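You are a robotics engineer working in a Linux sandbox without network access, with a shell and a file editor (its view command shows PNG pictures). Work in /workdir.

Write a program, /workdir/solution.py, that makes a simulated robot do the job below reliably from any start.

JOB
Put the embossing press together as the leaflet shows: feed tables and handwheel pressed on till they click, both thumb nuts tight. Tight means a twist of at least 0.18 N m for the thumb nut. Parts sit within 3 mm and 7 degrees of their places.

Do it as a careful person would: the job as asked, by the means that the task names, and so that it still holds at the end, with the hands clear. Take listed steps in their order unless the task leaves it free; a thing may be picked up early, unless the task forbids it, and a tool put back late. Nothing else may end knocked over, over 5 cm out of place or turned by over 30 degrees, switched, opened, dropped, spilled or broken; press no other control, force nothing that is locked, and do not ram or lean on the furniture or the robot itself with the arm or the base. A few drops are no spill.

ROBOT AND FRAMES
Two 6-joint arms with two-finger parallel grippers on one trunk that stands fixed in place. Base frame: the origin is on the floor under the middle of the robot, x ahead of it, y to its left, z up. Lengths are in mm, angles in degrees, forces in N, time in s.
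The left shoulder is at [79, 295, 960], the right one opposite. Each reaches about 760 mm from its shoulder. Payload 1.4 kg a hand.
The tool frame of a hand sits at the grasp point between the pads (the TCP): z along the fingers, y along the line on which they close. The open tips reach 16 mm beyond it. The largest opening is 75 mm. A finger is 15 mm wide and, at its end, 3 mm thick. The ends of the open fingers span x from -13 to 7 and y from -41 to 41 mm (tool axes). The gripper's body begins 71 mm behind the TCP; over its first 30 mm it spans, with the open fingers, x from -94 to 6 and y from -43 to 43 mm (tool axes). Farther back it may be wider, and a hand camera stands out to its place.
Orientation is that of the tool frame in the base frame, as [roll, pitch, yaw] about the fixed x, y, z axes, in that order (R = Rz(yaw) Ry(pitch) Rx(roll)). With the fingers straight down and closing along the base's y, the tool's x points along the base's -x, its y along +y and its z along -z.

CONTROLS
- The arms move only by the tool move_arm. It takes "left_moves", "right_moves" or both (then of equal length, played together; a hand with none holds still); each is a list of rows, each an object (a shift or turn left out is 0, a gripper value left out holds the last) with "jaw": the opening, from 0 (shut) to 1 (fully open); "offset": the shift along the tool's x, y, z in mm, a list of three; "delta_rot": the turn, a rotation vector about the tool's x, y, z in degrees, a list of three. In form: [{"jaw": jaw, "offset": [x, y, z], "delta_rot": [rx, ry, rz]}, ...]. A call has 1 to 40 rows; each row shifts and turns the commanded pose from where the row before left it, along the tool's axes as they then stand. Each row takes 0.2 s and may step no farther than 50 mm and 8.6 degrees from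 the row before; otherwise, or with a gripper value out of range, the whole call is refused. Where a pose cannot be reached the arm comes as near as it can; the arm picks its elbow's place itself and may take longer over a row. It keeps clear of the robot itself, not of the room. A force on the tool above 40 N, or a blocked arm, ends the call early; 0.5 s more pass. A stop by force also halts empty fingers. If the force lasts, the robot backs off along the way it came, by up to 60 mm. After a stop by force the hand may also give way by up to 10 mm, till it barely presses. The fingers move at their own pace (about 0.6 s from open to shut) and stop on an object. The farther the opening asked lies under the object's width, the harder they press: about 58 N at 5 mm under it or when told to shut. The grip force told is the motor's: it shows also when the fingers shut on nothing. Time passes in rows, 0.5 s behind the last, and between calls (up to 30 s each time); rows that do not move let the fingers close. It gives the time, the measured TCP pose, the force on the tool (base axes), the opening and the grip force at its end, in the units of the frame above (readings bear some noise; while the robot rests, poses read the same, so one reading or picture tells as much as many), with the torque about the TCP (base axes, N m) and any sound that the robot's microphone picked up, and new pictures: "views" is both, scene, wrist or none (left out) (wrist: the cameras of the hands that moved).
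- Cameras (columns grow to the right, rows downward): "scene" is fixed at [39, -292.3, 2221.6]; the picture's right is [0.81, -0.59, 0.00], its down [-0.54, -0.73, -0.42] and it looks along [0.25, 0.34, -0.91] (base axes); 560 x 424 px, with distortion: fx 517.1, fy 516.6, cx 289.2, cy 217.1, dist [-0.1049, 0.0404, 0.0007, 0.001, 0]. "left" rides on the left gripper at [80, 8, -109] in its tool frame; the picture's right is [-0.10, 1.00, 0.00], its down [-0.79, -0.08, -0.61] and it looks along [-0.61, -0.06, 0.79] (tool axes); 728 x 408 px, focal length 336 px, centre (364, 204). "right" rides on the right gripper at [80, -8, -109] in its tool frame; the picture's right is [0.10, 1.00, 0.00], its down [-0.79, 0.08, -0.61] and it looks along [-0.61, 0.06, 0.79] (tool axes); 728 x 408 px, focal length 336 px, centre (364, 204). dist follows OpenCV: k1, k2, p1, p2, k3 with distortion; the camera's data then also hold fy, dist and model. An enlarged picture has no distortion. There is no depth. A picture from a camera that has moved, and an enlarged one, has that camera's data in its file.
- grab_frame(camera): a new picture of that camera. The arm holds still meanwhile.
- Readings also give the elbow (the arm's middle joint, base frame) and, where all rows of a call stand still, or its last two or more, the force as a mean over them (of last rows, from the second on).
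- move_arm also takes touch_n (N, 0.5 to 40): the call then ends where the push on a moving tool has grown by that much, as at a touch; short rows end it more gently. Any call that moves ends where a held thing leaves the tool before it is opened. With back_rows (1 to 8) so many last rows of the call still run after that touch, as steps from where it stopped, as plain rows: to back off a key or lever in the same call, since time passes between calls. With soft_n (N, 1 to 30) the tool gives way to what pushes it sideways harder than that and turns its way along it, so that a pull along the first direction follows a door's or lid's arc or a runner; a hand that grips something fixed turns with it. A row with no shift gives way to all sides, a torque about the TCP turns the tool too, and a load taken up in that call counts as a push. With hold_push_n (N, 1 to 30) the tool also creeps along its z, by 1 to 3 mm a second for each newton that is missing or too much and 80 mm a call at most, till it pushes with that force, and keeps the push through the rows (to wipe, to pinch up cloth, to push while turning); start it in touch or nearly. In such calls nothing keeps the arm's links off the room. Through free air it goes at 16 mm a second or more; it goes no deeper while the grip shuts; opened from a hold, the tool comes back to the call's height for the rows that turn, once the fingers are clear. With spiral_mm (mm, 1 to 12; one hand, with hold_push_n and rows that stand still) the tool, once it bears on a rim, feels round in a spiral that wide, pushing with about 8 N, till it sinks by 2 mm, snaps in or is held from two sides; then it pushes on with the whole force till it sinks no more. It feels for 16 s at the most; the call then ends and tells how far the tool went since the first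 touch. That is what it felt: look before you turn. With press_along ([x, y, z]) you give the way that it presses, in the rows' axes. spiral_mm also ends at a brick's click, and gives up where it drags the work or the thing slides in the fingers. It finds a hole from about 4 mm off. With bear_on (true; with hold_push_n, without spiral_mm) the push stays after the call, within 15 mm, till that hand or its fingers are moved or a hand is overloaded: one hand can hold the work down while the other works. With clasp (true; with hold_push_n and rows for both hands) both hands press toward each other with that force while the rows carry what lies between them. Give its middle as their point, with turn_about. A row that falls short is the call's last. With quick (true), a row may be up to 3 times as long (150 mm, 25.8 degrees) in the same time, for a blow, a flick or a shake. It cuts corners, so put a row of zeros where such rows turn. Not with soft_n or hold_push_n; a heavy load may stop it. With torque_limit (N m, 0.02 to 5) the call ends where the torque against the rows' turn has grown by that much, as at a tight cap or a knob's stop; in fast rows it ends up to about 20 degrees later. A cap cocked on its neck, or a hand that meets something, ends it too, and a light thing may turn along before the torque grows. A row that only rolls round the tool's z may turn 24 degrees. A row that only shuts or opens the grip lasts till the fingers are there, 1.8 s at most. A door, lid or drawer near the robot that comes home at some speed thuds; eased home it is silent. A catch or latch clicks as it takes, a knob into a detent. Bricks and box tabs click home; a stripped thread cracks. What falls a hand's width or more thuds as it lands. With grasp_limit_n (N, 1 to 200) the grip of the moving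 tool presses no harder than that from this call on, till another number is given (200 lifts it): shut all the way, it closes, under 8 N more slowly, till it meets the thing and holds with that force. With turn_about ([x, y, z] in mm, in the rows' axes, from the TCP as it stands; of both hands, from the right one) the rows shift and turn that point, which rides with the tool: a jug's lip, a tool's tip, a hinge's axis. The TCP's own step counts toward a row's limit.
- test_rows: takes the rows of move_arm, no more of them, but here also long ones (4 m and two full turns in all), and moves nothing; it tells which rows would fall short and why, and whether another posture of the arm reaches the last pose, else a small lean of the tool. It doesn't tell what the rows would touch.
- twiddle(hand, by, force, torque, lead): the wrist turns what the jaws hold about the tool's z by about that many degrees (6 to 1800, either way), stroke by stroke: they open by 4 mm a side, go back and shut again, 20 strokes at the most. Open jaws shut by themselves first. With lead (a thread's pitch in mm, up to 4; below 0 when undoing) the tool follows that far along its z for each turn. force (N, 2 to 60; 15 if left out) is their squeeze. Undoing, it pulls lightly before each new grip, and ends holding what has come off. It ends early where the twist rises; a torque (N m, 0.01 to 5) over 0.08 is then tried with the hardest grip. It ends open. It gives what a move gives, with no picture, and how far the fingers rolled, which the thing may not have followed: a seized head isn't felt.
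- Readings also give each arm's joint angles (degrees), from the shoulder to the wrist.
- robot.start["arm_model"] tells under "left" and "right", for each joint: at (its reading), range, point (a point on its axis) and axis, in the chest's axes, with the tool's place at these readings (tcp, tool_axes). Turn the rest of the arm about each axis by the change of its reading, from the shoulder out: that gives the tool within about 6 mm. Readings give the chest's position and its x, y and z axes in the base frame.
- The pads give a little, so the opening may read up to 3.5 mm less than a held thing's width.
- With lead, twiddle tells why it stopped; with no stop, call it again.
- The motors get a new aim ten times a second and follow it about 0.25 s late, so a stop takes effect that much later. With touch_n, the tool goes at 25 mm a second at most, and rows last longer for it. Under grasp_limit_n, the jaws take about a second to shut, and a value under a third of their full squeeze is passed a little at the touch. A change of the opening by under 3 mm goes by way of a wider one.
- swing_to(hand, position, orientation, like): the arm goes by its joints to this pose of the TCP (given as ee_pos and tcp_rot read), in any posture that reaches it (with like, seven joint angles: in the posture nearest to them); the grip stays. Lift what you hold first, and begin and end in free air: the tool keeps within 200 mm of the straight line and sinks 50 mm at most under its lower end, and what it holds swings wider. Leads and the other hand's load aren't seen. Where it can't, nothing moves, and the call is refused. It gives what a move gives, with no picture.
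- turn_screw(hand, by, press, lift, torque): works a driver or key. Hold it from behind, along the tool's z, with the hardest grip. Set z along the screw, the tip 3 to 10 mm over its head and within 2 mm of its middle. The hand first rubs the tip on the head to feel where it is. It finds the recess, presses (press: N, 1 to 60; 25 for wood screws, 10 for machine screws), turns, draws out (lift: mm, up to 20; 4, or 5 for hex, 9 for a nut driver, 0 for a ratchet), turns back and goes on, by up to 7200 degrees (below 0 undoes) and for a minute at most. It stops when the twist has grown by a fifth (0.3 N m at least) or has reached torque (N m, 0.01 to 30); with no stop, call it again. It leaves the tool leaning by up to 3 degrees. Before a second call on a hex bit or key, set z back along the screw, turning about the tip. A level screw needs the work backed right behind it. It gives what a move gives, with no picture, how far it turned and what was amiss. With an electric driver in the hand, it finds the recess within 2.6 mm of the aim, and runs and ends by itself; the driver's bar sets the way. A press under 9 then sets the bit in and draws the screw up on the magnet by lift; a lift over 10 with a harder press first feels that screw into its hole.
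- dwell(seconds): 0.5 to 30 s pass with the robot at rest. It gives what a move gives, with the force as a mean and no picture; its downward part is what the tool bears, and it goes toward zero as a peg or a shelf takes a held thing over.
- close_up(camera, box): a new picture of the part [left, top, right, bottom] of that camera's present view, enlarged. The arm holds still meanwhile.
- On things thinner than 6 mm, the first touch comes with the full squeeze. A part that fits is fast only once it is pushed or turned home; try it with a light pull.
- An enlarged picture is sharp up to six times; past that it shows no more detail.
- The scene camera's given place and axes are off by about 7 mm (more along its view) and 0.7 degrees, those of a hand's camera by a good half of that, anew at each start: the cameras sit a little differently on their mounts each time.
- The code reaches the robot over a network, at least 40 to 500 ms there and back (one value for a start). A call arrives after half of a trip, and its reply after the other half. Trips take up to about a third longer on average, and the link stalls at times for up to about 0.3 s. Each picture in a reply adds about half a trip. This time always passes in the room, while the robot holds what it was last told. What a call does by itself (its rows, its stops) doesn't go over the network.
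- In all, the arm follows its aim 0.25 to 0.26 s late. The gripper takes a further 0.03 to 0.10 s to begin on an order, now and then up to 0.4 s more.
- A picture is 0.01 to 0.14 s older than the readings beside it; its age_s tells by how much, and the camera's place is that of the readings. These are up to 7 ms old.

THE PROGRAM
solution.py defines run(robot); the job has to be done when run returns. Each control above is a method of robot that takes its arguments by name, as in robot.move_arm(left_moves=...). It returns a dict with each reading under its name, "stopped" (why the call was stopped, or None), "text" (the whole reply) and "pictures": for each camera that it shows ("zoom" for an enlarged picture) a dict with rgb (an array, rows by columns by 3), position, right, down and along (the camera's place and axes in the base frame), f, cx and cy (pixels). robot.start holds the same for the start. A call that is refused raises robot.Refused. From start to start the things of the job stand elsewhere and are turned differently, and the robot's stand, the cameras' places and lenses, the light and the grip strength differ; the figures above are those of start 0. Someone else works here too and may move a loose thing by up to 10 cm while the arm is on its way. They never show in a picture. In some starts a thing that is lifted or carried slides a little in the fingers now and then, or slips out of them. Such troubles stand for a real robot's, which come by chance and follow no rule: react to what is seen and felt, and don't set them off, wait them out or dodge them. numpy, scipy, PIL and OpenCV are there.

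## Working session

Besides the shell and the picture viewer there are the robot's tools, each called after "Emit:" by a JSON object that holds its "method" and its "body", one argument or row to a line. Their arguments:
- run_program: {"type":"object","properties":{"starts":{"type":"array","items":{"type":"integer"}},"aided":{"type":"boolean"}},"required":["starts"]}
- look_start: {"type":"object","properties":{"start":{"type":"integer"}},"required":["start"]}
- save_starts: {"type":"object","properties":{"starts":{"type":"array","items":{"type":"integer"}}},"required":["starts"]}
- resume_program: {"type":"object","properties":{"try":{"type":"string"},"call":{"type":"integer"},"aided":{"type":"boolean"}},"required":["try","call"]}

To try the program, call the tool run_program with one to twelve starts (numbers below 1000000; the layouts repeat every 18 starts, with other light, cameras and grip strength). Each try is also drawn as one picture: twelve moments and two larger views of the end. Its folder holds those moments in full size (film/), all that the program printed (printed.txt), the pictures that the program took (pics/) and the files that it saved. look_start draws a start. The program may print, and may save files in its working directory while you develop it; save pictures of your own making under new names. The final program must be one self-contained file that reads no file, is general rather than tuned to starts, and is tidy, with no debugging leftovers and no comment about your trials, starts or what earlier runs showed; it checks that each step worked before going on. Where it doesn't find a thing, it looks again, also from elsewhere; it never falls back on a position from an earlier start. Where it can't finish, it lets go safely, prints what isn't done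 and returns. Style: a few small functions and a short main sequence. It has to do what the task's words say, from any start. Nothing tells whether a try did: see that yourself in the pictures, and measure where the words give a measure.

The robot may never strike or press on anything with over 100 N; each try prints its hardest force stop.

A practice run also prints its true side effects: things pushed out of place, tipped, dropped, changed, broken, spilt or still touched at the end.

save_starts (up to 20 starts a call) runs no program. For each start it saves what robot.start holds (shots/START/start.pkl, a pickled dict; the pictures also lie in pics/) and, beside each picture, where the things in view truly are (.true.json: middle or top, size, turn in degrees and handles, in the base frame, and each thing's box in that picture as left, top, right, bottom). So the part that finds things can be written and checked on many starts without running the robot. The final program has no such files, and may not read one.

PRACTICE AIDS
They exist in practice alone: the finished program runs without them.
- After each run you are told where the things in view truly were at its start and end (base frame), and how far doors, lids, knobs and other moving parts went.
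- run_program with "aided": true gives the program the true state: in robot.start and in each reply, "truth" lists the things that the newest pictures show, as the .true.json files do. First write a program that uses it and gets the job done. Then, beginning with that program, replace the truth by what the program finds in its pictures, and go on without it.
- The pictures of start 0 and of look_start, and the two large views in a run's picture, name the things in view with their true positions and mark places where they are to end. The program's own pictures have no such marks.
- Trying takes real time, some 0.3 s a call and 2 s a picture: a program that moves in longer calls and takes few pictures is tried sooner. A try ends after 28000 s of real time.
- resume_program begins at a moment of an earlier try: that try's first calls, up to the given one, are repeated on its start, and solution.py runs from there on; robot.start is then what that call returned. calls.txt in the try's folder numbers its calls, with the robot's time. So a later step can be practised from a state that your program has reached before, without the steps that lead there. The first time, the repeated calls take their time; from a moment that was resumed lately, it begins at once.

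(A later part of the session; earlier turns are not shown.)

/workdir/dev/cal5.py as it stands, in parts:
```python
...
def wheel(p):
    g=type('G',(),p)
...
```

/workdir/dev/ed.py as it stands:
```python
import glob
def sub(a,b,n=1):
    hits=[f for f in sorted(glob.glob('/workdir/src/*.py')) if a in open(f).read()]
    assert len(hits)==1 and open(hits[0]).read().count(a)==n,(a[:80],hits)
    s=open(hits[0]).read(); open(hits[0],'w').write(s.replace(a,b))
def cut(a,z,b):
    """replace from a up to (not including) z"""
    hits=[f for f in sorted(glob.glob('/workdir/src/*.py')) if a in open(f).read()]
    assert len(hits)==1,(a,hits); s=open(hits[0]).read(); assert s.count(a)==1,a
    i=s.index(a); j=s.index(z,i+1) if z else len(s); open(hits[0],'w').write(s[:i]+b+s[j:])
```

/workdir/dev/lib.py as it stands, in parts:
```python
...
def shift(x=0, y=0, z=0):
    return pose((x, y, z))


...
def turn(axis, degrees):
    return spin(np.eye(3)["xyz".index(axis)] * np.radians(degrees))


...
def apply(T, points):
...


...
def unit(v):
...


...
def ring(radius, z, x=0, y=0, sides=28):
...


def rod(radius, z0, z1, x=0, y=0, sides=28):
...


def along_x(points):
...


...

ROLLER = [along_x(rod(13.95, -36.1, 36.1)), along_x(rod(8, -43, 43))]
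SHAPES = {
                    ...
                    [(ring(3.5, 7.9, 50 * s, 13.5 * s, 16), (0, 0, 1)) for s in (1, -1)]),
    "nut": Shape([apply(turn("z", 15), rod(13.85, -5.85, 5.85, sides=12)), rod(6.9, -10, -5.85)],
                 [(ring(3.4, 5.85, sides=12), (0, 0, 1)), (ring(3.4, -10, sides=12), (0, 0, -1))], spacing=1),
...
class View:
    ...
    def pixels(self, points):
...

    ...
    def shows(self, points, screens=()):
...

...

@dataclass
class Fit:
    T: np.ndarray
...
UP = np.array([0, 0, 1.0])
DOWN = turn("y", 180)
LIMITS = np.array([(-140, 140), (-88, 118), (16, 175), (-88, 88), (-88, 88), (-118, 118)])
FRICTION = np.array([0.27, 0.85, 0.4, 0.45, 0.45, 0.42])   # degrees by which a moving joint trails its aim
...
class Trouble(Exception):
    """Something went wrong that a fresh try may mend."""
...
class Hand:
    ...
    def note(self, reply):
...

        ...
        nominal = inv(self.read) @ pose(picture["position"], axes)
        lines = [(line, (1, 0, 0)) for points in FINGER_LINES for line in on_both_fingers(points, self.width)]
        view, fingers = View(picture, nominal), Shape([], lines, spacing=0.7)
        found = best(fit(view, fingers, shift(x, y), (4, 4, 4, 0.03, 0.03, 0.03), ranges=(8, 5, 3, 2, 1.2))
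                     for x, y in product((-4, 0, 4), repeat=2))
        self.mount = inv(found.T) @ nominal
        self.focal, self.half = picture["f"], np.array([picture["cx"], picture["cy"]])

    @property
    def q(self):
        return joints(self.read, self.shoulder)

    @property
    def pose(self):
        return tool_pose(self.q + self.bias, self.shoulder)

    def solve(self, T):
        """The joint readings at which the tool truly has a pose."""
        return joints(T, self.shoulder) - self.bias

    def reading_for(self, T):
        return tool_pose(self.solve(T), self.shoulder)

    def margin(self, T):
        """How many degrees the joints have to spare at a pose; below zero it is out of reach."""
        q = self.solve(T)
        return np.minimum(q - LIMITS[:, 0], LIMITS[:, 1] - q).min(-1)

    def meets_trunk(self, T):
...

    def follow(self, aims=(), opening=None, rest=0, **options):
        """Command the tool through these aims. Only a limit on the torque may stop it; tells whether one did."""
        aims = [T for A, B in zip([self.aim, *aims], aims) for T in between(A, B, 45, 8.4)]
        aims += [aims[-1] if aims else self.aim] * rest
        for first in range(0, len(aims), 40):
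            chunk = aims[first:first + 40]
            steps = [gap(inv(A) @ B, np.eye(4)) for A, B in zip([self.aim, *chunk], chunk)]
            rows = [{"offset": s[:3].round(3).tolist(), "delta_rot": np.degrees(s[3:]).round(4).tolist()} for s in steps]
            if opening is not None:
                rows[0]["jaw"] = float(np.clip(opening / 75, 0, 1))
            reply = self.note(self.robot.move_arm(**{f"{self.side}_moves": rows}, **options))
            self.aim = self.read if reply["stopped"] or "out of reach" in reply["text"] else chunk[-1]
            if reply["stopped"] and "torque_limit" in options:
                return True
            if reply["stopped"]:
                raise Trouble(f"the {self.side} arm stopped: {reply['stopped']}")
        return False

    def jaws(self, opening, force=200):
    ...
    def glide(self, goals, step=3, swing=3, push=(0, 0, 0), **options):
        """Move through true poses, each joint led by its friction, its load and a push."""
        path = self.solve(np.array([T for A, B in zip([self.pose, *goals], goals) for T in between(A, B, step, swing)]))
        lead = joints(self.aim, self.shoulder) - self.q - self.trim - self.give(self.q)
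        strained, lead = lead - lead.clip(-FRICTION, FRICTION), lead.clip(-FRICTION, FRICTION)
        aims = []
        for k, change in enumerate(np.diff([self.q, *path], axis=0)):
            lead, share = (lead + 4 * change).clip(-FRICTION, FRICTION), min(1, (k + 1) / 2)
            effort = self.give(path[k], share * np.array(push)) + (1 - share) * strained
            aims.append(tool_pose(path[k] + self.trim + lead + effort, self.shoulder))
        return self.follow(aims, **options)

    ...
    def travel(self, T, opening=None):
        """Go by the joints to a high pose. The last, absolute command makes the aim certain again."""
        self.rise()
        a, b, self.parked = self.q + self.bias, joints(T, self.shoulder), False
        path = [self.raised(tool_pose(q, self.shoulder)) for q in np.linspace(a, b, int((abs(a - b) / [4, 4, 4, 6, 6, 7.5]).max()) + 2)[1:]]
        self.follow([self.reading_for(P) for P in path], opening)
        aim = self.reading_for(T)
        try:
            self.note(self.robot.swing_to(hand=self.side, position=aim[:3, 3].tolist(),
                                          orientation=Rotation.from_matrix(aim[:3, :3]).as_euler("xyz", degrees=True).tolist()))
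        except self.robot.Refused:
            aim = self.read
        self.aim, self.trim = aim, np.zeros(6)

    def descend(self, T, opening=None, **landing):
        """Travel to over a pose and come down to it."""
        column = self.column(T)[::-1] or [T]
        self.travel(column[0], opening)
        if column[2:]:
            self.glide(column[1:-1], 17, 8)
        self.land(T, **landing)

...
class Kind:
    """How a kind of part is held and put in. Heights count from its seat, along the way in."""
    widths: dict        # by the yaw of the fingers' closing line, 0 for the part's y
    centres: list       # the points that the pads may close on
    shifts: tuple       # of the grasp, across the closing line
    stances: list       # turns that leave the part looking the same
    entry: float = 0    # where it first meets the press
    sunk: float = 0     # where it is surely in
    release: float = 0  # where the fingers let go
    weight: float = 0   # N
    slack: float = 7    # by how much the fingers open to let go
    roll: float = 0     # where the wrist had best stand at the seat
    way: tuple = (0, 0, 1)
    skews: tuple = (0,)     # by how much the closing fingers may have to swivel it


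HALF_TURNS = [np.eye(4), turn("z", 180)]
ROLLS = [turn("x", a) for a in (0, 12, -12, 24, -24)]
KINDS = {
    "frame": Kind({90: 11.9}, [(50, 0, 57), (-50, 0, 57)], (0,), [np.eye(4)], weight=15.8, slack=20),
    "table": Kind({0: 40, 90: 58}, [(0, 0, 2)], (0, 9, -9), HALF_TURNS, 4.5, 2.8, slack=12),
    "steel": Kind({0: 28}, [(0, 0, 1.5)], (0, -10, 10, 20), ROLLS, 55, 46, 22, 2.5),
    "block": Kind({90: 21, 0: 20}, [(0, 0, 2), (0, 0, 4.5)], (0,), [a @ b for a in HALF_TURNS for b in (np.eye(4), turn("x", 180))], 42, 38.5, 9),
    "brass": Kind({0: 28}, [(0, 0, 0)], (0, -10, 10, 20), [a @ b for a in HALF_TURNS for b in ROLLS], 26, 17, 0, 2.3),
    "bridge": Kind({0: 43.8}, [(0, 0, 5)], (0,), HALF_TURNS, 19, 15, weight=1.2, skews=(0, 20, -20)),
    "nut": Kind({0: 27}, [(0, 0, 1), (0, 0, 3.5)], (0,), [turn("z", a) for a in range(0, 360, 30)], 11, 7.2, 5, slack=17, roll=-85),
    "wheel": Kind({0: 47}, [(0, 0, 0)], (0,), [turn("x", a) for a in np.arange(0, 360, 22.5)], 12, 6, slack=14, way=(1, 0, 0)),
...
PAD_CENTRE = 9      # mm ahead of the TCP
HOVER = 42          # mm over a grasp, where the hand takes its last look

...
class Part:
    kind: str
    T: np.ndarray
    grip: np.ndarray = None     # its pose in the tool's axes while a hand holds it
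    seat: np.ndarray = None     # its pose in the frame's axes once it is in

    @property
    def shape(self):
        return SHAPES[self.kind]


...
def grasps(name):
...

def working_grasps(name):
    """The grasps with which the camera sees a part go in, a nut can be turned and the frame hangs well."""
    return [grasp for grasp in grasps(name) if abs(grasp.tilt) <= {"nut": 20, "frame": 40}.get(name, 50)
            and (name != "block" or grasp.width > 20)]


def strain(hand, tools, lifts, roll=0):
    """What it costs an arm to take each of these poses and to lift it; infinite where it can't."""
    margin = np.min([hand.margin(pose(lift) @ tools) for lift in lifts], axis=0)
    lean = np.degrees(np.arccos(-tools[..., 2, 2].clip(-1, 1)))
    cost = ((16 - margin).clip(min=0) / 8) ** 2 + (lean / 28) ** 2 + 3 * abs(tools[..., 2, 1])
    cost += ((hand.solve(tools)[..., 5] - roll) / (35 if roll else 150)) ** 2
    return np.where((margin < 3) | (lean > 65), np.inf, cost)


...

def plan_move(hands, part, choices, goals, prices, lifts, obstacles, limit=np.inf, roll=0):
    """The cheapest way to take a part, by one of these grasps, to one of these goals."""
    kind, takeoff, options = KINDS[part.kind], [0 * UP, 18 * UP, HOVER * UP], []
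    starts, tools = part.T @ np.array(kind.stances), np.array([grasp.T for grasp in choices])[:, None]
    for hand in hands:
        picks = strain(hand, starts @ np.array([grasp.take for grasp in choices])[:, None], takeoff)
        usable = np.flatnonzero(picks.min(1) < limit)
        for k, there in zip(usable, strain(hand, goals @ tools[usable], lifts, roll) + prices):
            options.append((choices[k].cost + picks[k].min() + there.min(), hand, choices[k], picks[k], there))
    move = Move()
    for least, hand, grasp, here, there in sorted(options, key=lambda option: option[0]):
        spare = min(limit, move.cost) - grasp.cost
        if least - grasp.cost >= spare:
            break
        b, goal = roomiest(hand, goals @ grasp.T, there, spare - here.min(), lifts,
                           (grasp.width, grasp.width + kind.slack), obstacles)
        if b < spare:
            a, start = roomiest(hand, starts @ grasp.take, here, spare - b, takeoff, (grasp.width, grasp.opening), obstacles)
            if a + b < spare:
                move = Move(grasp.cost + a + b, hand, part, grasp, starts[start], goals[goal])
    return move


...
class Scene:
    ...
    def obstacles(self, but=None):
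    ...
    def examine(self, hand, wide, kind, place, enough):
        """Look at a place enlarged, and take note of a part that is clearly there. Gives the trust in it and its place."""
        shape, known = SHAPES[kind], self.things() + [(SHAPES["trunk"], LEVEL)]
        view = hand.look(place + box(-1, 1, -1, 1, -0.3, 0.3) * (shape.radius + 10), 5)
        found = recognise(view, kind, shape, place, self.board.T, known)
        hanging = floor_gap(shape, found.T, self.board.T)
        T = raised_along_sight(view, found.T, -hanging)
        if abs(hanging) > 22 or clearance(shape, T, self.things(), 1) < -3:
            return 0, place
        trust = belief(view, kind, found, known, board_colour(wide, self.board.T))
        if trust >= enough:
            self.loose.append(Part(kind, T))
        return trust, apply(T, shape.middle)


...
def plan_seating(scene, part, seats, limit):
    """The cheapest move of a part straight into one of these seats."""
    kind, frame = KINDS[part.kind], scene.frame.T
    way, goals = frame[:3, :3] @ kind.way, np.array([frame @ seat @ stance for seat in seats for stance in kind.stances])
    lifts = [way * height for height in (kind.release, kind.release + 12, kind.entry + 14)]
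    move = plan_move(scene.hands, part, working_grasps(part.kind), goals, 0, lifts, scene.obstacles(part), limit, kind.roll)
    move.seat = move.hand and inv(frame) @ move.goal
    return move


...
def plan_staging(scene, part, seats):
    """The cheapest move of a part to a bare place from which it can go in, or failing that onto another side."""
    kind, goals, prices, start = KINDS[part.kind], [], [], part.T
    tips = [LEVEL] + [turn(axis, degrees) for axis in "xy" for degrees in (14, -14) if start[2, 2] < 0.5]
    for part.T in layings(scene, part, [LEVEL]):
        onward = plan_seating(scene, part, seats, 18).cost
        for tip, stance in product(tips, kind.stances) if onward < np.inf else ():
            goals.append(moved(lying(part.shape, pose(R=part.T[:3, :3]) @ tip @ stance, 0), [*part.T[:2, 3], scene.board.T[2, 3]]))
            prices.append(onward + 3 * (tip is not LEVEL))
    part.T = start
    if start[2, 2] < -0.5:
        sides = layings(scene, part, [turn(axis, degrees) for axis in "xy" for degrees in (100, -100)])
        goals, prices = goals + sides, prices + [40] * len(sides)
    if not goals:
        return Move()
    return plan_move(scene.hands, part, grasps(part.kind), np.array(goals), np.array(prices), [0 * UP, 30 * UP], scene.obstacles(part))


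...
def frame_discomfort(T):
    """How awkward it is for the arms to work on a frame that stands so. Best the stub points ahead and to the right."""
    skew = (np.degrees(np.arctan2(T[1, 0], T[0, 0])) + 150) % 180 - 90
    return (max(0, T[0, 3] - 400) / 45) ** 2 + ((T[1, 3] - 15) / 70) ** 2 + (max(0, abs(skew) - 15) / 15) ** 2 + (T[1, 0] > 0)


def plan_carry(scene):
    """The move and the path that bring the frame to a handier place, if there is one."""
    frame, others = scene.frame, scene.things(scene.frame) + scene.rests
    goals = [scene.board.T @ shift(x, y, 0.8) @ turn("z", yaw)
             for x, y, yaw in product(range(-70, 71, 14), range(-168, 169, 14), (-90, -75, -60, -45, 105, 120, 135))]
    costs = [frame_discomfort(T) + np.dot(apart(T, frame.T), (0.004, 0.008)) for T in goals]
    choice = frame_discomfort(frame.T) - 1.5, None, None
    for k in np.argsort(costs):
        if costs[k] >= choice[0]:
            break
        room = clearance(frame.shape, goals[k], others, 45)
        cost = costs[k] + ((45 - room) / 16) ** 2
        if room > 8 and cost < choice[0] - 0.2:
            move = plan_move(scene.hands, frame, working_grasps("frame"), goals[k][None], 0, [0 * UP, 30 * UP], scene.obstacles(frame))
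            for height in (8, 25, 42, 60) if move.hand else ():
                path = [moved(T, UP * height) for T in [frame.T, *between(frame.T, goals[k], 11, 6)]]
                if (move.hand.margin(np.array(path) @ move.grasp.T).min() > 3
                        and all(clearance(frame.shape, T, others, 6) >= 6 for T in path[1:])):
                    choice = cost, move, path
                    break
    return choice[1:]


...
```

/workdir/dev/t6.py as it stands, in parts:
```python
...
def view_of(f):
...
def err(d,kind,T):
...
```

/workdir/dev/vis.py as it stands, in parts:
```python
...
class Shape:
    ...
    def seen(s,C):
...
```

View /workdir/dev/a.png

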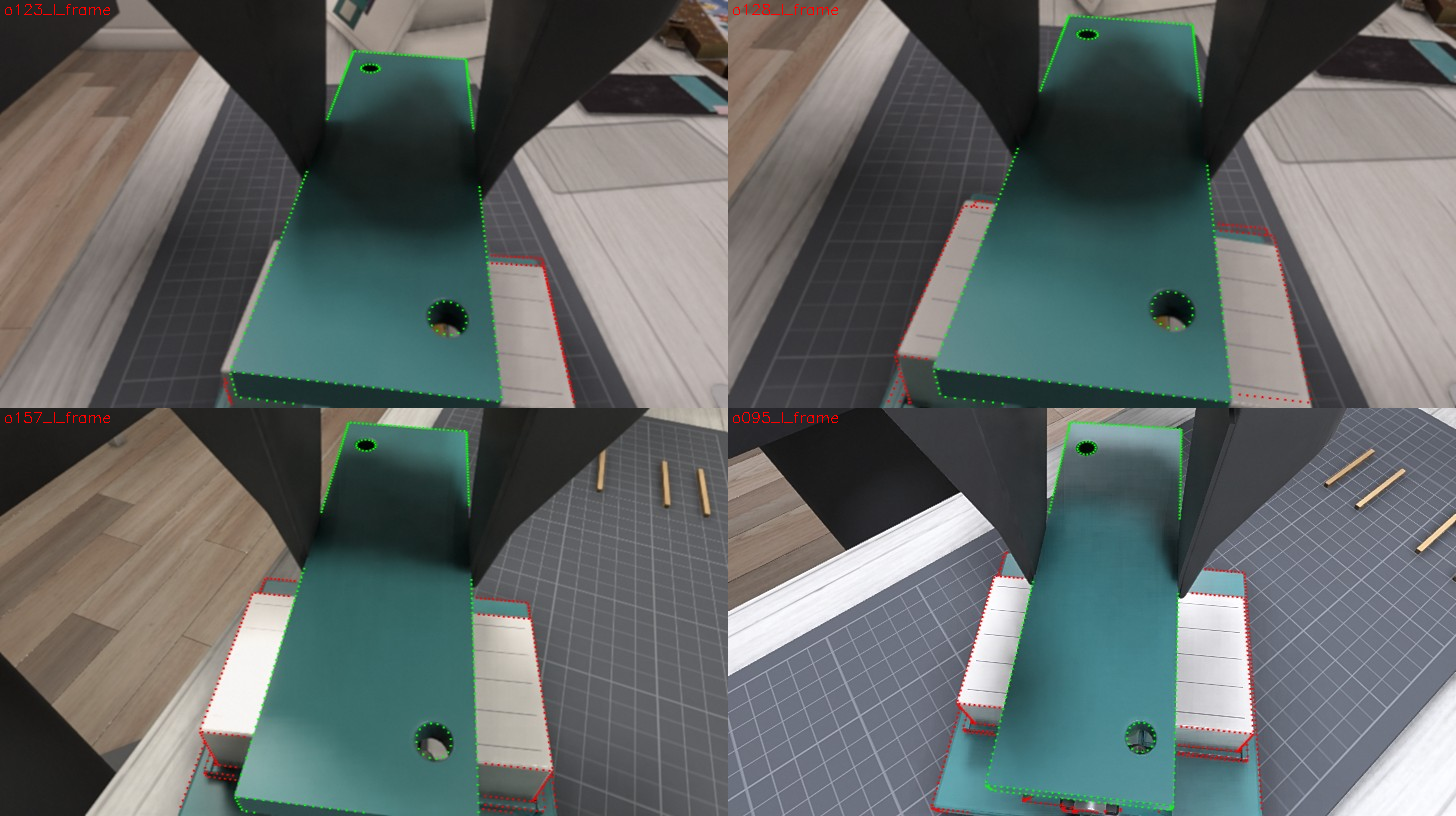

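```bash
cd /workdir; cp -r src dev/src_018; cat > dev/p1.py <<'P'
from ed import *
# models
sub("along_x(rod(13.95, -36.1, 36.1))","along_x(rod(14.25, -36.1, 36.1))")
sub("rod(13.85, -5.85, 5.85, sides=12)), rod(6.9, -10, -5.85)]","rod(14.1, -5.85, 5.85, sides=12)), rod(6.9, -10, -5.85)]")
# wheel's face
sub('''@dataclass
class Look:''','''def cap_outward(view, wheel):
    """The wheel's pose with its cap on the side that the picture shows it on, and how squarely a face is seen."""
    facing = unit(view.eye[:3, 3] - wheel[:3, 3]) @ wheel[:3, 0]
    face = apply(wheel, along_x(np.vstack([ring(r, 9 * np.sign(facing), sides=4 * r) for r in range(1, 19)])))
    red, green, blue = cv2.remap(view.image, view.pixels(face).astype(np.float32)[None], None, cv2.INTER_LINEAR)[0].T
    purple, middle = red + blue - 2 * green, np.linalg.norm(face - face.mean(0), axis=1) < 12.5
    plain = np.mean(abs(purple[middle] - np.median(purple[~middle])) > 0.5 * np.median(purple[~middle]))
    return wheel @ turn("z", 180 * ((plain > 0.3) != (facing > 0))), abs(facing) * view.shows(face).mean()


@dataclass
class Look:''')
sub('''        if trust >= enough:
''','''        if kind == "wheel":
            T, square = cap_outward(view, T)
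            trust = trust if square > 0.3 else min(trust, 0.7)
        if trust >= enough:
''')
# arm
sub("LIMITS = np.array([(-140, 140), (-88, 118), (16, 175), (-88, 88), (-88, 88), (-118, 118)])",
    "LIMITS = np.array([(-140, 140), (-88, 118), (38, 175), (-88, 88), (-88, 88), (-118, 118)])  # a straighter elbow is unsteady")
sub('''            if reply["stopped"]:
                raise Trouble(f"the {self.side} arm stopped: {reply['stopped']}")
        return False
''','''            self.check(reply)
''')
sub('''            if reply["stopped"] and "torque_limit" in options:
                return True
''','')
sub('''        """Command the tool through these aims. Only a limit on the torque may stop it; tells whether one did."""''','''        """Command the tool through these aims."""''')
sub('''    def follow(self, aims''','''    @property
    def empty(self):
        return not self.held or self.width < min(KINDS[self.held.kind].widths.values()) - 6

    @property
    def clicked(self):
        return self.heard.rfind("snap") > self.heard.rfind("pop")

    def check(self, reply):
        if reply["stopped"] or (self.held and self.empty):
            raise Trouble(f"the {self.side} arm: {reply['stopped'] or 'the part has slipped out'}")

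    def follow(self, aims''')
sub("        return self.follow(aims, **options)","        self.follow(aims, **options)")
cut('''        aim = self.reading_for(T)
        try:''','''    def descend''','''        aim, self.trim = self.reading_for(T), np.zeros(6)
        with suppress(self.robot.Refused):
            reply = self.note(self.robot.swing_to(hand=self.side, position=aim[:3, 3].tolist(),
                                                  orientation=Rotation.from_matrix(aim[:3, :3]).as_euler("xyz", True).tolist()))
            self.aim = self.read if reply["stopped"] else aim
            self.check(reply)

''')
# kinds
sub('''    skews: tuple = (0,)     # by how much the closing fingers may have to swivel it
''','''    skews: tuple = (0,)         # by how much the closing fingers may have to swivel it
    tilts: tuple = (-50, 50)    # of the grasps with which it hangs well and the camera sees it go in
''')
sub("weight=15.8, slack=20)","weight=15.8, slack=20, tilts=(-40, 40))")
sub("ROLLS, 55, 46, 22, 2.5)","ROLLS, 54, 45, 21, 2.5)")
sub("for b in ROLLS], 26, 17, 0, 2.3)","for b in ROLLS], 25, 16, -1, 2.3)")
sub("weight=1.2, skews=(0, 20, -20))","weight=1.2, skews=(0, 20, -20), tilts=(0, 40))")
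sub("11, 7.2, 5, slack=17, roll=-85)","10, 8.2, 4,\n                slack=17, roll=-85, tilts=(-20, 10))")
sub("""(0,), [a @ b for a in HALF_TURNS for b in (np.eye(4), turn("x", 180))], 42, 38.5, 9)""","""(0,),
                  [a @ b for a in HALF_TURNS for b in (np.eye(4), turn("x", 180))], 42, 38.5, 6.5)""")
cut('''    """The grasps with which the camera sees''','''def strain''','''    low, high = KINDS[name].tilts
    return [grasp for grasp in grasps(name) if low <= grasp.tilt <= high and (name != "block" or grasp.width > 20)]


def stroke(hand, nut):
    """The longest run of tool poses, clockwise round a nut, that a hand reaches."""
    tools = np.array([nut @ turn("z", -yaw) @ TURNING_GRIP for yaw in np.arange(0, 720, 7.5)])
    runs = np.flatnonzero(np.diff(np.r_[False, hand.margin(tools) > 4, False])).reshape(-1, 2)
    return max((list(tools[first:last]) for first, last in runs), key=len, default=[])


''')
sub('''HOVER = 42  ''','''TURNING_GRIP = turn("y", -15) @ DOWN @ shift(z=-11.3)    # on a nut; it puts the wrist right over the stud
HOVER = 42  ''')
sub('''    seat: np.ndarray = None     # its pose in the frame's axes once it is in
''','''    seat: np.ndarray = None     # its pose in the frame's axes once it is in
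    job: object = None          # its fitting, from the moment when a catch or a thread holds it
''')
sub('''def plan_move(hands, part, choices, goals, prices, lifts, obstacles, limit=np.inf, roll=0):
    """The cheapest way to take a part, by one of these grasps, to one of these goals."""''','''def plan_move(part, choices, goals, prices, lifts, obstacles, limit=np.inf, roll=0):
    """The cheapest way to take a part, by one of these grasps, to one of these goals. Each hand has its prices for the goals."""''')
sub('''    for hand in hands:
        picks =''','''    for hand, price in prices.items():
        picks =''')
sub("lifts, roll) + prices):","lifts, roll) + price):")
sub('''    move = plan_move(scene.hands, part, working_grasps(part.kind), goals, 0, lifts, scene.obstacles(part), limit, kind.roll)
''','''    prices = dict.fromkeys(scene.hands, 0)
    for hand in prices if part.kind == "nut" else ():
        lengths = np.repeat([len(stroke(hand, frame @ seat)) for seat in seats], len(kind.stances))
        prices[hand] = np.where(lengths > 9, ((29 - lengths) / 3) ** 2, np.inf)
    move = plan_move(part, working_grasps(part.kind), goals, prices, lifts, scene.obstacles(part), limit, kind.roll)
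''')
sub('''    return plan_move(scene.hands, part, grasps(part.kind), np.array(goals), np.array(prices), [0 * UP, 30 * UP], scene.obstacles(part))''',
'''    return plan_move(part, grasps(part.kind), np.array(goals), dict.fromkeys(scene.hands, prices), [0 * UP, 30 * UP],
                     scene.obstacles(part))''')
sub('''            move = plan_move(scene.hands, frame, working_grasps("frame"), goals[k][None], 0, [0 * UP, 30 * UP], scene.obstacles(frame))''',
'''            move = plan_move(frame, working_grasps("frame"), goals[k][None], dict.fromkeys(scene.hands, 0), [0 * UP, 30 * UP],
                             scene.obstacles(frame))''')
sub("(max(0, T[0, 3] - 400) / 45) ** 2","(max(0, T[0, 3] - 385) / 40) ** 2")
P
cd dev && python3 p1.py && cd .. && cat src/[0-9]*.py > dev/lib.py && cd dev && cat > w1.py <<'P'
from t6 import *
import lib
n=0
for f in sorted(glob.glob('/workdir/runs/018_*/o*_r_wheel.pkl')+glob.glob('/workdir/runs/018_*/o*_l_wheel.pkl')):
    v,d=view_of(f); T=d['items'][0]
    if np.linalg.norm(err(d,'wheel',T))>35 or d.get('score',1)<0.45: continue
    t=d['truth']['wheel'][0]
    T2,sq=cap_outward(v,T)
    facing = unit(v.eye[:3, 3] - T[:3, 3]) @ T[:3, 0]
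    face = apply(T, along_x(np.vstack([ring(r, 9 * np.sign(facing), sides=4 * r) for r in range(1, 19)])))
    red, green, blue = cv2.remap(v.image, v.pixels(face).astype(np.float32)[None], None, cv2.INTER_LINEAR)[0].T
    purple, middle = red + blue - 2 * green, np.linalg.norm(face - face.mean(0), axis=1) < 12.5
    plain = np.mean(abs(purple[middle] - np.median(purple[~middle])) > 0.5 * np.median(purple[~middle]))
    yaw=lambda T:round(np.degrees(np.arctan2(T[1,0],T[0,0])))
    print(f[-25:],'true',t['yaw'],'fit',yaw(T),'->',yaw(T2),'sq %.2f plain %.2f purple %.2f'%(sq,plain,np.median(purple[~middle])))
P
python3 w1.py; (python3 t4.py 0 1 2 3 4 5 6 7 8 > t4a.txt 2>&1 & python3 t4.py 9 10 11 12 13 14 15 16 17 > t4b.txt 2>&1; wait); cat t4a.txt t4b.txt
```

```text
8_start0/o033_r_wheel.pkl true 180.0 fit 90 -> -90 sq 0.02 plain 0.79 purple 0.06
8_start0/o234_l_wheel.pkl true 179.0 fit 89 -> -91 sq 0.31 plain 0.57 purple 0.25
8_start0/o237_r_wheel.pkl true 179.0 fit -91 -> -91 sq 0.09 plain 0.74 purple 0.11
8_start0/o242_r_wheel.pkl true 179.0 fit -91 -> -91 sq 0.03 plain 0.79 purple 0.01
8_start0/o247_r_wheel.pkl true 179.0 fit -93 -> -93 sq 0.05 plain 0.88 purple 0.01
8_start0/o248_l_wheel.pkl true 179.0 fit -91 -> -91 sq 0.32 plain 0.00 purple 0.50
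8_start1/o035_r_wheel.pkl true 180.0 fit 90 -> 90 sq 0.06 plain 0.62 purple 0.07
8_start1/o061_r_wheel.pkl true 180.0 fit 89 -> -91 sq 0.03 plain 0.53 purple 0.06
8_start4/o028_r_wheel.pkl true 180.0 fit 90 -> 90 sq 0.06 plain 0.37 purple 0.15
8_start4/o046_r_wheel.pkl true 180.0 fit 90 -> 90 sq 0.03 plain 0.08 purple 0.08
8_start4/o190_l_wheel.pkl true 180.0 fit 90 -> -90 sq 0.34 plain 0.55 purple 0.31
8_start4/o207_l_wheel.pkl true 89.0 fit -18 -> 162 sq 0.32 plain 0.52 purple 0.56
8_start4/o210_r_wheel.pkl true 89.0 fit 163 -> 163 sq 0.51 plain 0.55 purple 0.56
8_start4/o216_r_wheel.pkl true 89.0 fit 163 -> 163 sq 0.36 plain 0.57 purple 0.49
8_start4/o222_r_wheel.pkl true 89.0 fit 163 -> 163 sq 0.48 plain 0.56 purple 0.54
8_start4/o224_r_wheel.pkl true 89.0 fit -18 -> 162 sq 0.03 plain 0.39 purple 0.24
8_start4/o225_l_wheel.pkl true 89.0 fit -17 -> 163 sq 0.36 plain 0.55 purple 0.50
8_start4/o239_l_wheel.pkl true 90.0 fit -17 -> 163 sq 0.32 plain 0.53 purple 0.56
8_start4/o242_r_wheel.pkl true 90.0 fit 164 -> 164 sq 0.51 plain 0.56 purple 0.57
8_start4/o248_r_wheel.pkl true 90.0 fit 164 -> 164 sq 0.37 plain 0.59 purple 0.49
8_start4/o258_r_wheel.pkl true 90.0 fit 164 -> 164 sq 0.47 plain 0.56 purple 0.54
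8_start4/o260_r_wheel.pkl true 90.0 fit -17 -> -17 sq 0.03 plain 0.18 purple 0.27
8_start4/o261_l_wheel.pkl true 90.0 fit -16 -> 164 sq 0.36 plain 0.55 purple 0.51
8_start4/o278_l_wheel.pkl true 90.0 fit -17 -> 163 sq 0.32 plain 0.53 purple 0.55
8_start4/o281_r_wheel.pkl true 90.0 fit 164 -> 164 sq 0.52 plain 0.56 purple 0.58
8_start4/o287_r_wheel.pkl true 90.0 fit 164 -> 164 sq 0.36 plain 0.58 purple 0.49
8_start4/o293_r_wheel.pkl true 90.0 fit 164 -> 164 sq 0.48 plain 0.55 purple 0.55
8_start4/o294_l_wheel.pkl true 90.0 fit 164 -> 164 sq 0.46 plain 0.54 purple 0.56
8_start4/o295_l_wheel.pkl true -165.0 fit -75 -> -75 sq 0.30 plain 0.02 purple 0.42
8_start5/o032_r_wheel.pkl true 180.0 fit -83 -> 97 sq 0.04 plain 0.67 purple 0.28
8_start5/o062_r_wheel.pkl true 180.0 fit -88 -> -88 sq 0.05 plain 0.40 purple 0.07
8_start5/o064_r_wheel.pkl true 180.0 fit -86 -> -86 sq 0.44 plain 0.56 purple 0.40
8_start5/o072_r_wheel.pkl true 180.0 fit -87 -> 93 sq 0.16 plain 0.41 purple 0.47
8_start5/o074_r_wheel.pkl true 180.0 fit -87 -> -87 sq 0.60 plain 0.01 purple 0.66
8_start5/o206_l_wheel.pkl true 180.0 fit -87 -> -87 sq 0.38 plain 0.00 purple 0.63
8_start5/o207_l_wheel.pkl true -54.0 fit 21 -> -159 sq 0.28 plain 0.64 purple 0.09
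8_start5/o210_r_wheel.pkl true -54.0 fit 24 -> 24 sq 0.51 plain 0.01 purple 0.60
8_start5/o213_r_wheel.pkl true -54.0 fit -157 -> -157 sq 0.01 plain 0.27 purple 0.29
8_start5/o215_r_wheel.pkl true -54.0 fit 24 -> 24 sq 0.33 plain 0.00 purple 0.49
8_start5/o216_l_wheel.pkl true -54.0 fit 23 -> 23 sq 0.29 plain 0.03 purple 0.47
8_start5/o224_r_wheel.pkl true -11.0 fit 85 -> 85 sq 0.05 plain 0.75 purple 0.03
8_start5/o225_r_wheel.pkl true -11.0 fit 81 -> -99 sq 0.04 plain 0.47 purple 0.19
8_start5/o228_r_wheel.pkl true -11.0 fit -101 -> -101 sq 0.02 plain 0.01 purple 0.33
8_start5/o243_r_wheel.pkl true -11.0 fit 82 -> 82 sq 0.52 plain 0.52 purple 0.60
8_start5/o254_r_wheel.pkl true -11.0 fit -84 -> 96 sq 0.08 plain 1.00 purple -0.29
8_start5/o297_r_wheel.pkl true -11.0 fit 81 -> -99 sq 0.03 plain 1.00 purple -0.25
8_start5/o329_r_wheel.pkl true -11.0 fit 82 -> 82 sq 0.52 plain 0.52 purple 0.59
8_start5/o340_r_wheel.pkl true -11.0 fit 82 -> -98 sq 0.14 plain 0.83 purple 0.03
8_start5/o358_r_wheel.pkl true -11.0 fit 73 -> -107 sq 0.01 plain 1.00 purple -0.00
8_start5/o377_r_wheel.pkl true -11.0 fit 82 -> 82 sq 0.52 plain 0.52 purple 0.60
8_start5/o385_r_wheel.pkl true -11.0 fit 83 -> -97 sq 0.06 plain 1.00 purple -0.06
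8_start5/o401_r_wheel.pkl true -11.0 fit -107 -> 73 sq 0.02 plain 0.92 purple 0.13
8_start5/o419_r_wheel.pkl true -11.0 fit 82 -> 82 sq 0.52 plain 0.52 purple 0.60
8_start5/o429_r_wheel.pkl true -11.0 fit 97 -> 97 sq 0.09 plain 1.00 purple -0.29
8_start5/o448_r_wheel.pkl true -11.0 fit -101 -> -101 sq 0.02 plain 0.02 purple 0.34
8_start5/o465_r_wheel.pkl true -11.0 fit 82 -> 82 sq 0.52 plain 0.52 purple 0.60
8_start5/o474_r_wheel.pkl true -11.0 fit 82 -> -98 sq 0.14 plain 0.71 purple 0.03
8_start5/o492_r_wheel.pkl true -11.0 fit -107 -> -107 sq 0.00 plain 0.98 purple 0.00
8_start5/o493_r_wheel.pkl true -11.0 fit -97 -> 83 sq 0.13 plain 0.50 purple 0.33
8_start5/o508_r_wheel.pkl true -11.0 fit 82 -> 82 sq 0.52 plain 0.52 purple 0.60
8_start5/o518_r_wheel.pkl true -11.0 fit 83 -> -97 sq 0.06 plain 1.00 purple -0.06
8_start6/o029_r_wheel.pkl true 180.0 fit -88 -> -88 sq 0.02 plain 0.02 purple 0.37
8_start6/o040_r_wheel.pkl true 180.0 fit 91 -> -89 sq 0.03 plain 0.48 purple 0.09
8_start6/o167_l_wheel.pkl true 0.0 fit 91 -> -89 sq 0.47 plain 0.53 purple 0.45
8_start6/o170_r_wheel.pkl true 0.0 fit -89 -> -89 sq 0.07 plain 0.76 purple 0.13
8_start6/o175_r_wheel.pkl true 0.0 fit -89 -> -89 sq 0.00 plain 0.50 purple 0.26
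8_start6/o180_r_wheel.pkl true 0.0 fit -89 -> -89 sq 0.03 plain 0.45 purple 0.07
8_start6/o182_r_wheel.pkl true 0.0 fit -89 -> -89 sq 0.43 plain 0.55 purple 0.40
8_start6/o183_l_wheel.pkl true 0.0 fit -89 -> -89 sq 0.42 plain 0.00 purple 0.63
8_start6/o192_r_wheel.pkl true 46.0 fit -44 -> 136 sq 0.36 plain 1.00 purple -0.35
8_start6/o222_r_wheel.pkl true 46.0 fit -44 -> 136 sq 0.50 plain 1.00 purple -0.34
8_start6/o227_r_wheel.pkl true 46.0 fit 138 -> -42 sq 0.00 plain 0.00 purple 0.00
8_start6/o245_r_wheel.pkl true 46.0 fit -44 -> 136 sq 0.48 plain 1.00 purple -0.39
8_start6/o283_r_wheel.pkl true 46.0 fit 138 -> -42 sq 0.00 plain 0.00 purple 0.00
8_start6/o297_r_wheel.pkl true 46.0 fit -44 -> 136 sq 0.48 plain 1.00 purple -0.38
8_start6/o330_r_wheel.pkl true 46.0 fit 138 -> 138 sq 0.53 plain 1.00 purple -0.35
8_start6/o336_r_wheel.pkl true 46.0 fit 138 -> -42 sq 0.00 plain 0.00 purple 0.00
8_start6/o353_r_wheel.pkl true 46.0 fit -179 -> 1 sq 0.02 plain 1.00 purple -0.23
8_start6/o362_r_wheel.pkl true 46.0 fit -43 -> 137 sq 0.11 plain 1.00 purple -0.39
8_start6/o395_r_wheel.pkl true 46.0 fit -44 -> 136 sq 0.51 plain 1.00 purple -0.34
8_start6/o401_r_wheel.pkl true 46.0 fit 138 -> -42 sq 0.00 plain 0.00 purple 0.00
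8_start6/o416_r_wheel.pkl true 46.0 fit -44 -> 136 sq 0.48 plain 1.00 purple -0.40
8_start6/o448_r_wheel.pkl true 46.0 fit -44 -> 136 sq 0.51 plain 1.00 purple -0.34
8_start6/o456_r_wheel.pkl true 46.0 fit 138 -> -42 sq 0.00 plain 0.00 purple 0.00
8_start6/o470_r_wheel.pkl true 46.0 fit -44 -> 136 sq 0.48 plain 1.00 purple -0.39
8_start6/o508_r_wheel.pkl true 46.0 fit 138 -> -42 sq 0.00 plain 0.00 purple 0.00
8_start6/o520_r_wheel.pkl true 46.0 fit -44 -> 136 sq 0.48 plain 1.00 purple -0.39
8_start6/o553_r_wheel.pkl true 46.0 fit 138 -> 138 sq 0.54 plain 1.00 purple -0.34
8_start6/o558_r_wheel.pkl true 46.0 fit 138 -> -42 sq 0.00 plain 0.00 purple 0.00
8_start6/o574_r_wheel.pkl true 46.0 fit -44 -> 136 sq 0.47 plain 1.00 purple -0.38
8_start6/o607_r_wheel.pkl true 46.0 fit -44 -> 136 sq 0.51 plain 1.00 purple -0.35
8_start6/o614_r_wheel.pkl true 46.0 fit 138 -> -42 sq 0.00 plain 0.00 purple 0.00
8_start6/o630_r_wheel.pkl true 46.0 fit -44 -> 136 sq 0.48 plain 1.00 purple -0.38
8_start8/o027_r_wheel.pkl true 180.0 fit 90 -> 90 sq 0.06 plain 0.62 purple 0.08
8_start8/o038_r_wheel.pkl true 180.0 fit 90 -> -90 sq 0.03 plain 0.84 purple 0.01
8_start8/o040_r_wheel.pkl true 180.0 fit -92 -> -92 sq 0.40 plain 0.61 purple 0.32
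8_start8/o052_r_wheel.pkl true 180.0 fit -91 -> -91 sq 0.24 plain 0.63 purple 0.21
8_start8/o066_r_wheel.pkl true 180.0 fit -91 -> -91 sq 0.35 plain 0.00 purple 0.43
8_start8/o177_l_wheel.pkl true 180.0 fit -92 -> -92 sq 0.30 plain 0.02 purple 0.45
8_start8/o179_l_wheel.pkl true -75.0 fit 14 -> 14 sq 0.32 plain 0.04 purple 0.39
 0 [480. 100.] d8.1|ta l3|ta l4|CARRY l-10 c0.4 [375.  58.] y-75 d0.4 room38 h8 (4s)|st l4|bl r5|bl r13|br l1|br r5|nu r1|nu r6|wh r2 10
 1 [501.  65.] d11.4|CARRY l-10 c0.5 [325. -48.] y105 d1.8 room29 h25 (1s)|ta l0|ta l1|st l4|bl r3|bl l3|br l1|br r0|nu r1|nu r1|wh r1 10
 2 [590. -46.] d33.1|CARRY r-30 c2.9 [475. -22.] y-45 d5.3 room19 h8 (0s)|ta l3|ta l4|st l7|bl r5|bl>r16|bl r5|br>l8|br l1|br>r6|br r2|nu r6|FAIL nut|wh r4 22
 3 [573. -43.] d34.0|CARRY r-30 c3.7 [ 425. -190.] y-75 d9.6 room23 h42 (2s)|ta r0|ta r3|CARRY r-10 c0.3 [425. -22.] y-45 d1.3 room36 h10 (3s)|st l4|bl r4|FAIL block|br l5|br r6|nu r2|nu>r7|nu r1|wh r2 17
 4 [445. -24.] d12.8|CARRY l-30 c2.8 [409. -36.] y-75 d0.9 room31 h25 (1s)|ta l2|ta r3|st l4|bl r3|bl r4|br l1|br r0|nu r1|nu r1|wh r1 9
 5 [407.  69.] d4.7|CARRY l0 c0.5 [339.  50.] y-60 d0.2 room29 h25 (1s)|ta l0|ta>l1|ta l1|st l4|bl l4|bl r4|br l1|br r0|nu r1|nu l2|wh r1 18
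 6 [465.  30.] d18.0|CARRY l-10 c0.9 [395.  22.] y-45 d0.1 room32 h8 (0s)|ta l0|ta l1|st l4|bl l3|bl r3|br l1|br r1|nu r1|nu r2|wh r1 8
 7 [562. 147.] d24.9|CARRY l-20 c1.1 [375. -26.] y-90 d1.3 room39 h42 (1s)|ta l2|ta l4|st l4|bl l3|bl r5|br l1|br r1|nu l1|nu r4|wh r3 12
 8 [449.  24.] d5.8|CARRY r-10 c0.3 [409.   8.] y-45 d0.4 room40 h8 (0s)|ta l1|ta l2|st l4|bl l3|bl>r9|bl r4|br l1|br r0|nu r1|nu r2|wh r2 15
 9 [ 530. -112.] d26.7|CARRY r-20 c4.0 [487. -58.] y-45 d7.6 room9 h42 (4s)|ta r3|ta l4|st l9|bl r3|bl r8|br r13|br r1|nu r1|FAIL nut|wh r4 17
10 [514.  89.] d27.5|CARRY l-10 c1.2 [403.   2.] y-45 d0.2 room20 h42 (1s)|ta l0|ta l1|st l4|bl l3|bl r6|br l1|br r1|nu r1|nu r4|wh r1 9
11 [389.  58.] d1.4|ta l0|ta r4|st l4|bl r4|bl l4|br l1|br>r7|br l0|nu r1|nu l2|wh r7 8
12 [380.   0.] d1.0|ta r3|ta>l3|ta l3|st l4|bl r4|bl l6|br l1|br r0|nu r1|nu>r5|nu r1|wh r4 38
13 [519.  -1.] d11.3|CARRY l-20 c1.4 [473.  14.] y-60 d4.8 room24 h8 (3s)|ta l1|ta l3|st l5|bl l4|bl r5|br l2|FAIL bridge|nu>r3|nu l1|FAIL nut|wh r4 25
14 [437. -38.] d7.5|CARRY l-30 c3.2 [415. -36.] y-75 d1.1 room38 h8 (2s)|ta r2|ta l2|st l4|bl r3|bl>r9|bl l3|br l1|br r1|nu r1|nu r1|wh r1 18
15 [ 528. -113.] d24.2|CARRY r0 c5.4 [ 459. -114.] y-45 d6.8 room18 h8 (3s)|ta r2|ta r3|CARRY r0 c0.0 [375. -30.] y-45 d0.4 room15 h10 (7s)|st l4|bl r3|bl>r9|bl r3|br l1|br r1|nu r1|nu r4|wh r1 18
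16 [505.  60.] d9.4|CARRY l0 c0.4 [475.  36.] y-60 d5.2 room45 h8 (0s)|ta l1|ta l6|st l5|bl r6|bl>r15|bl l3|br l7|FAIL bridge|nu>l9|nu l1|FAIL nut|wh r4 16
17 [430. -50.] d3.1|ta r1|ta l3|CARRY r0 c0.0 [325. -22.] y-45 d0.3 room36 h8 (2s)|st l4|bl r4|bl l4|br l0|br r0|nu r1|nu r4|wh r1 8
```

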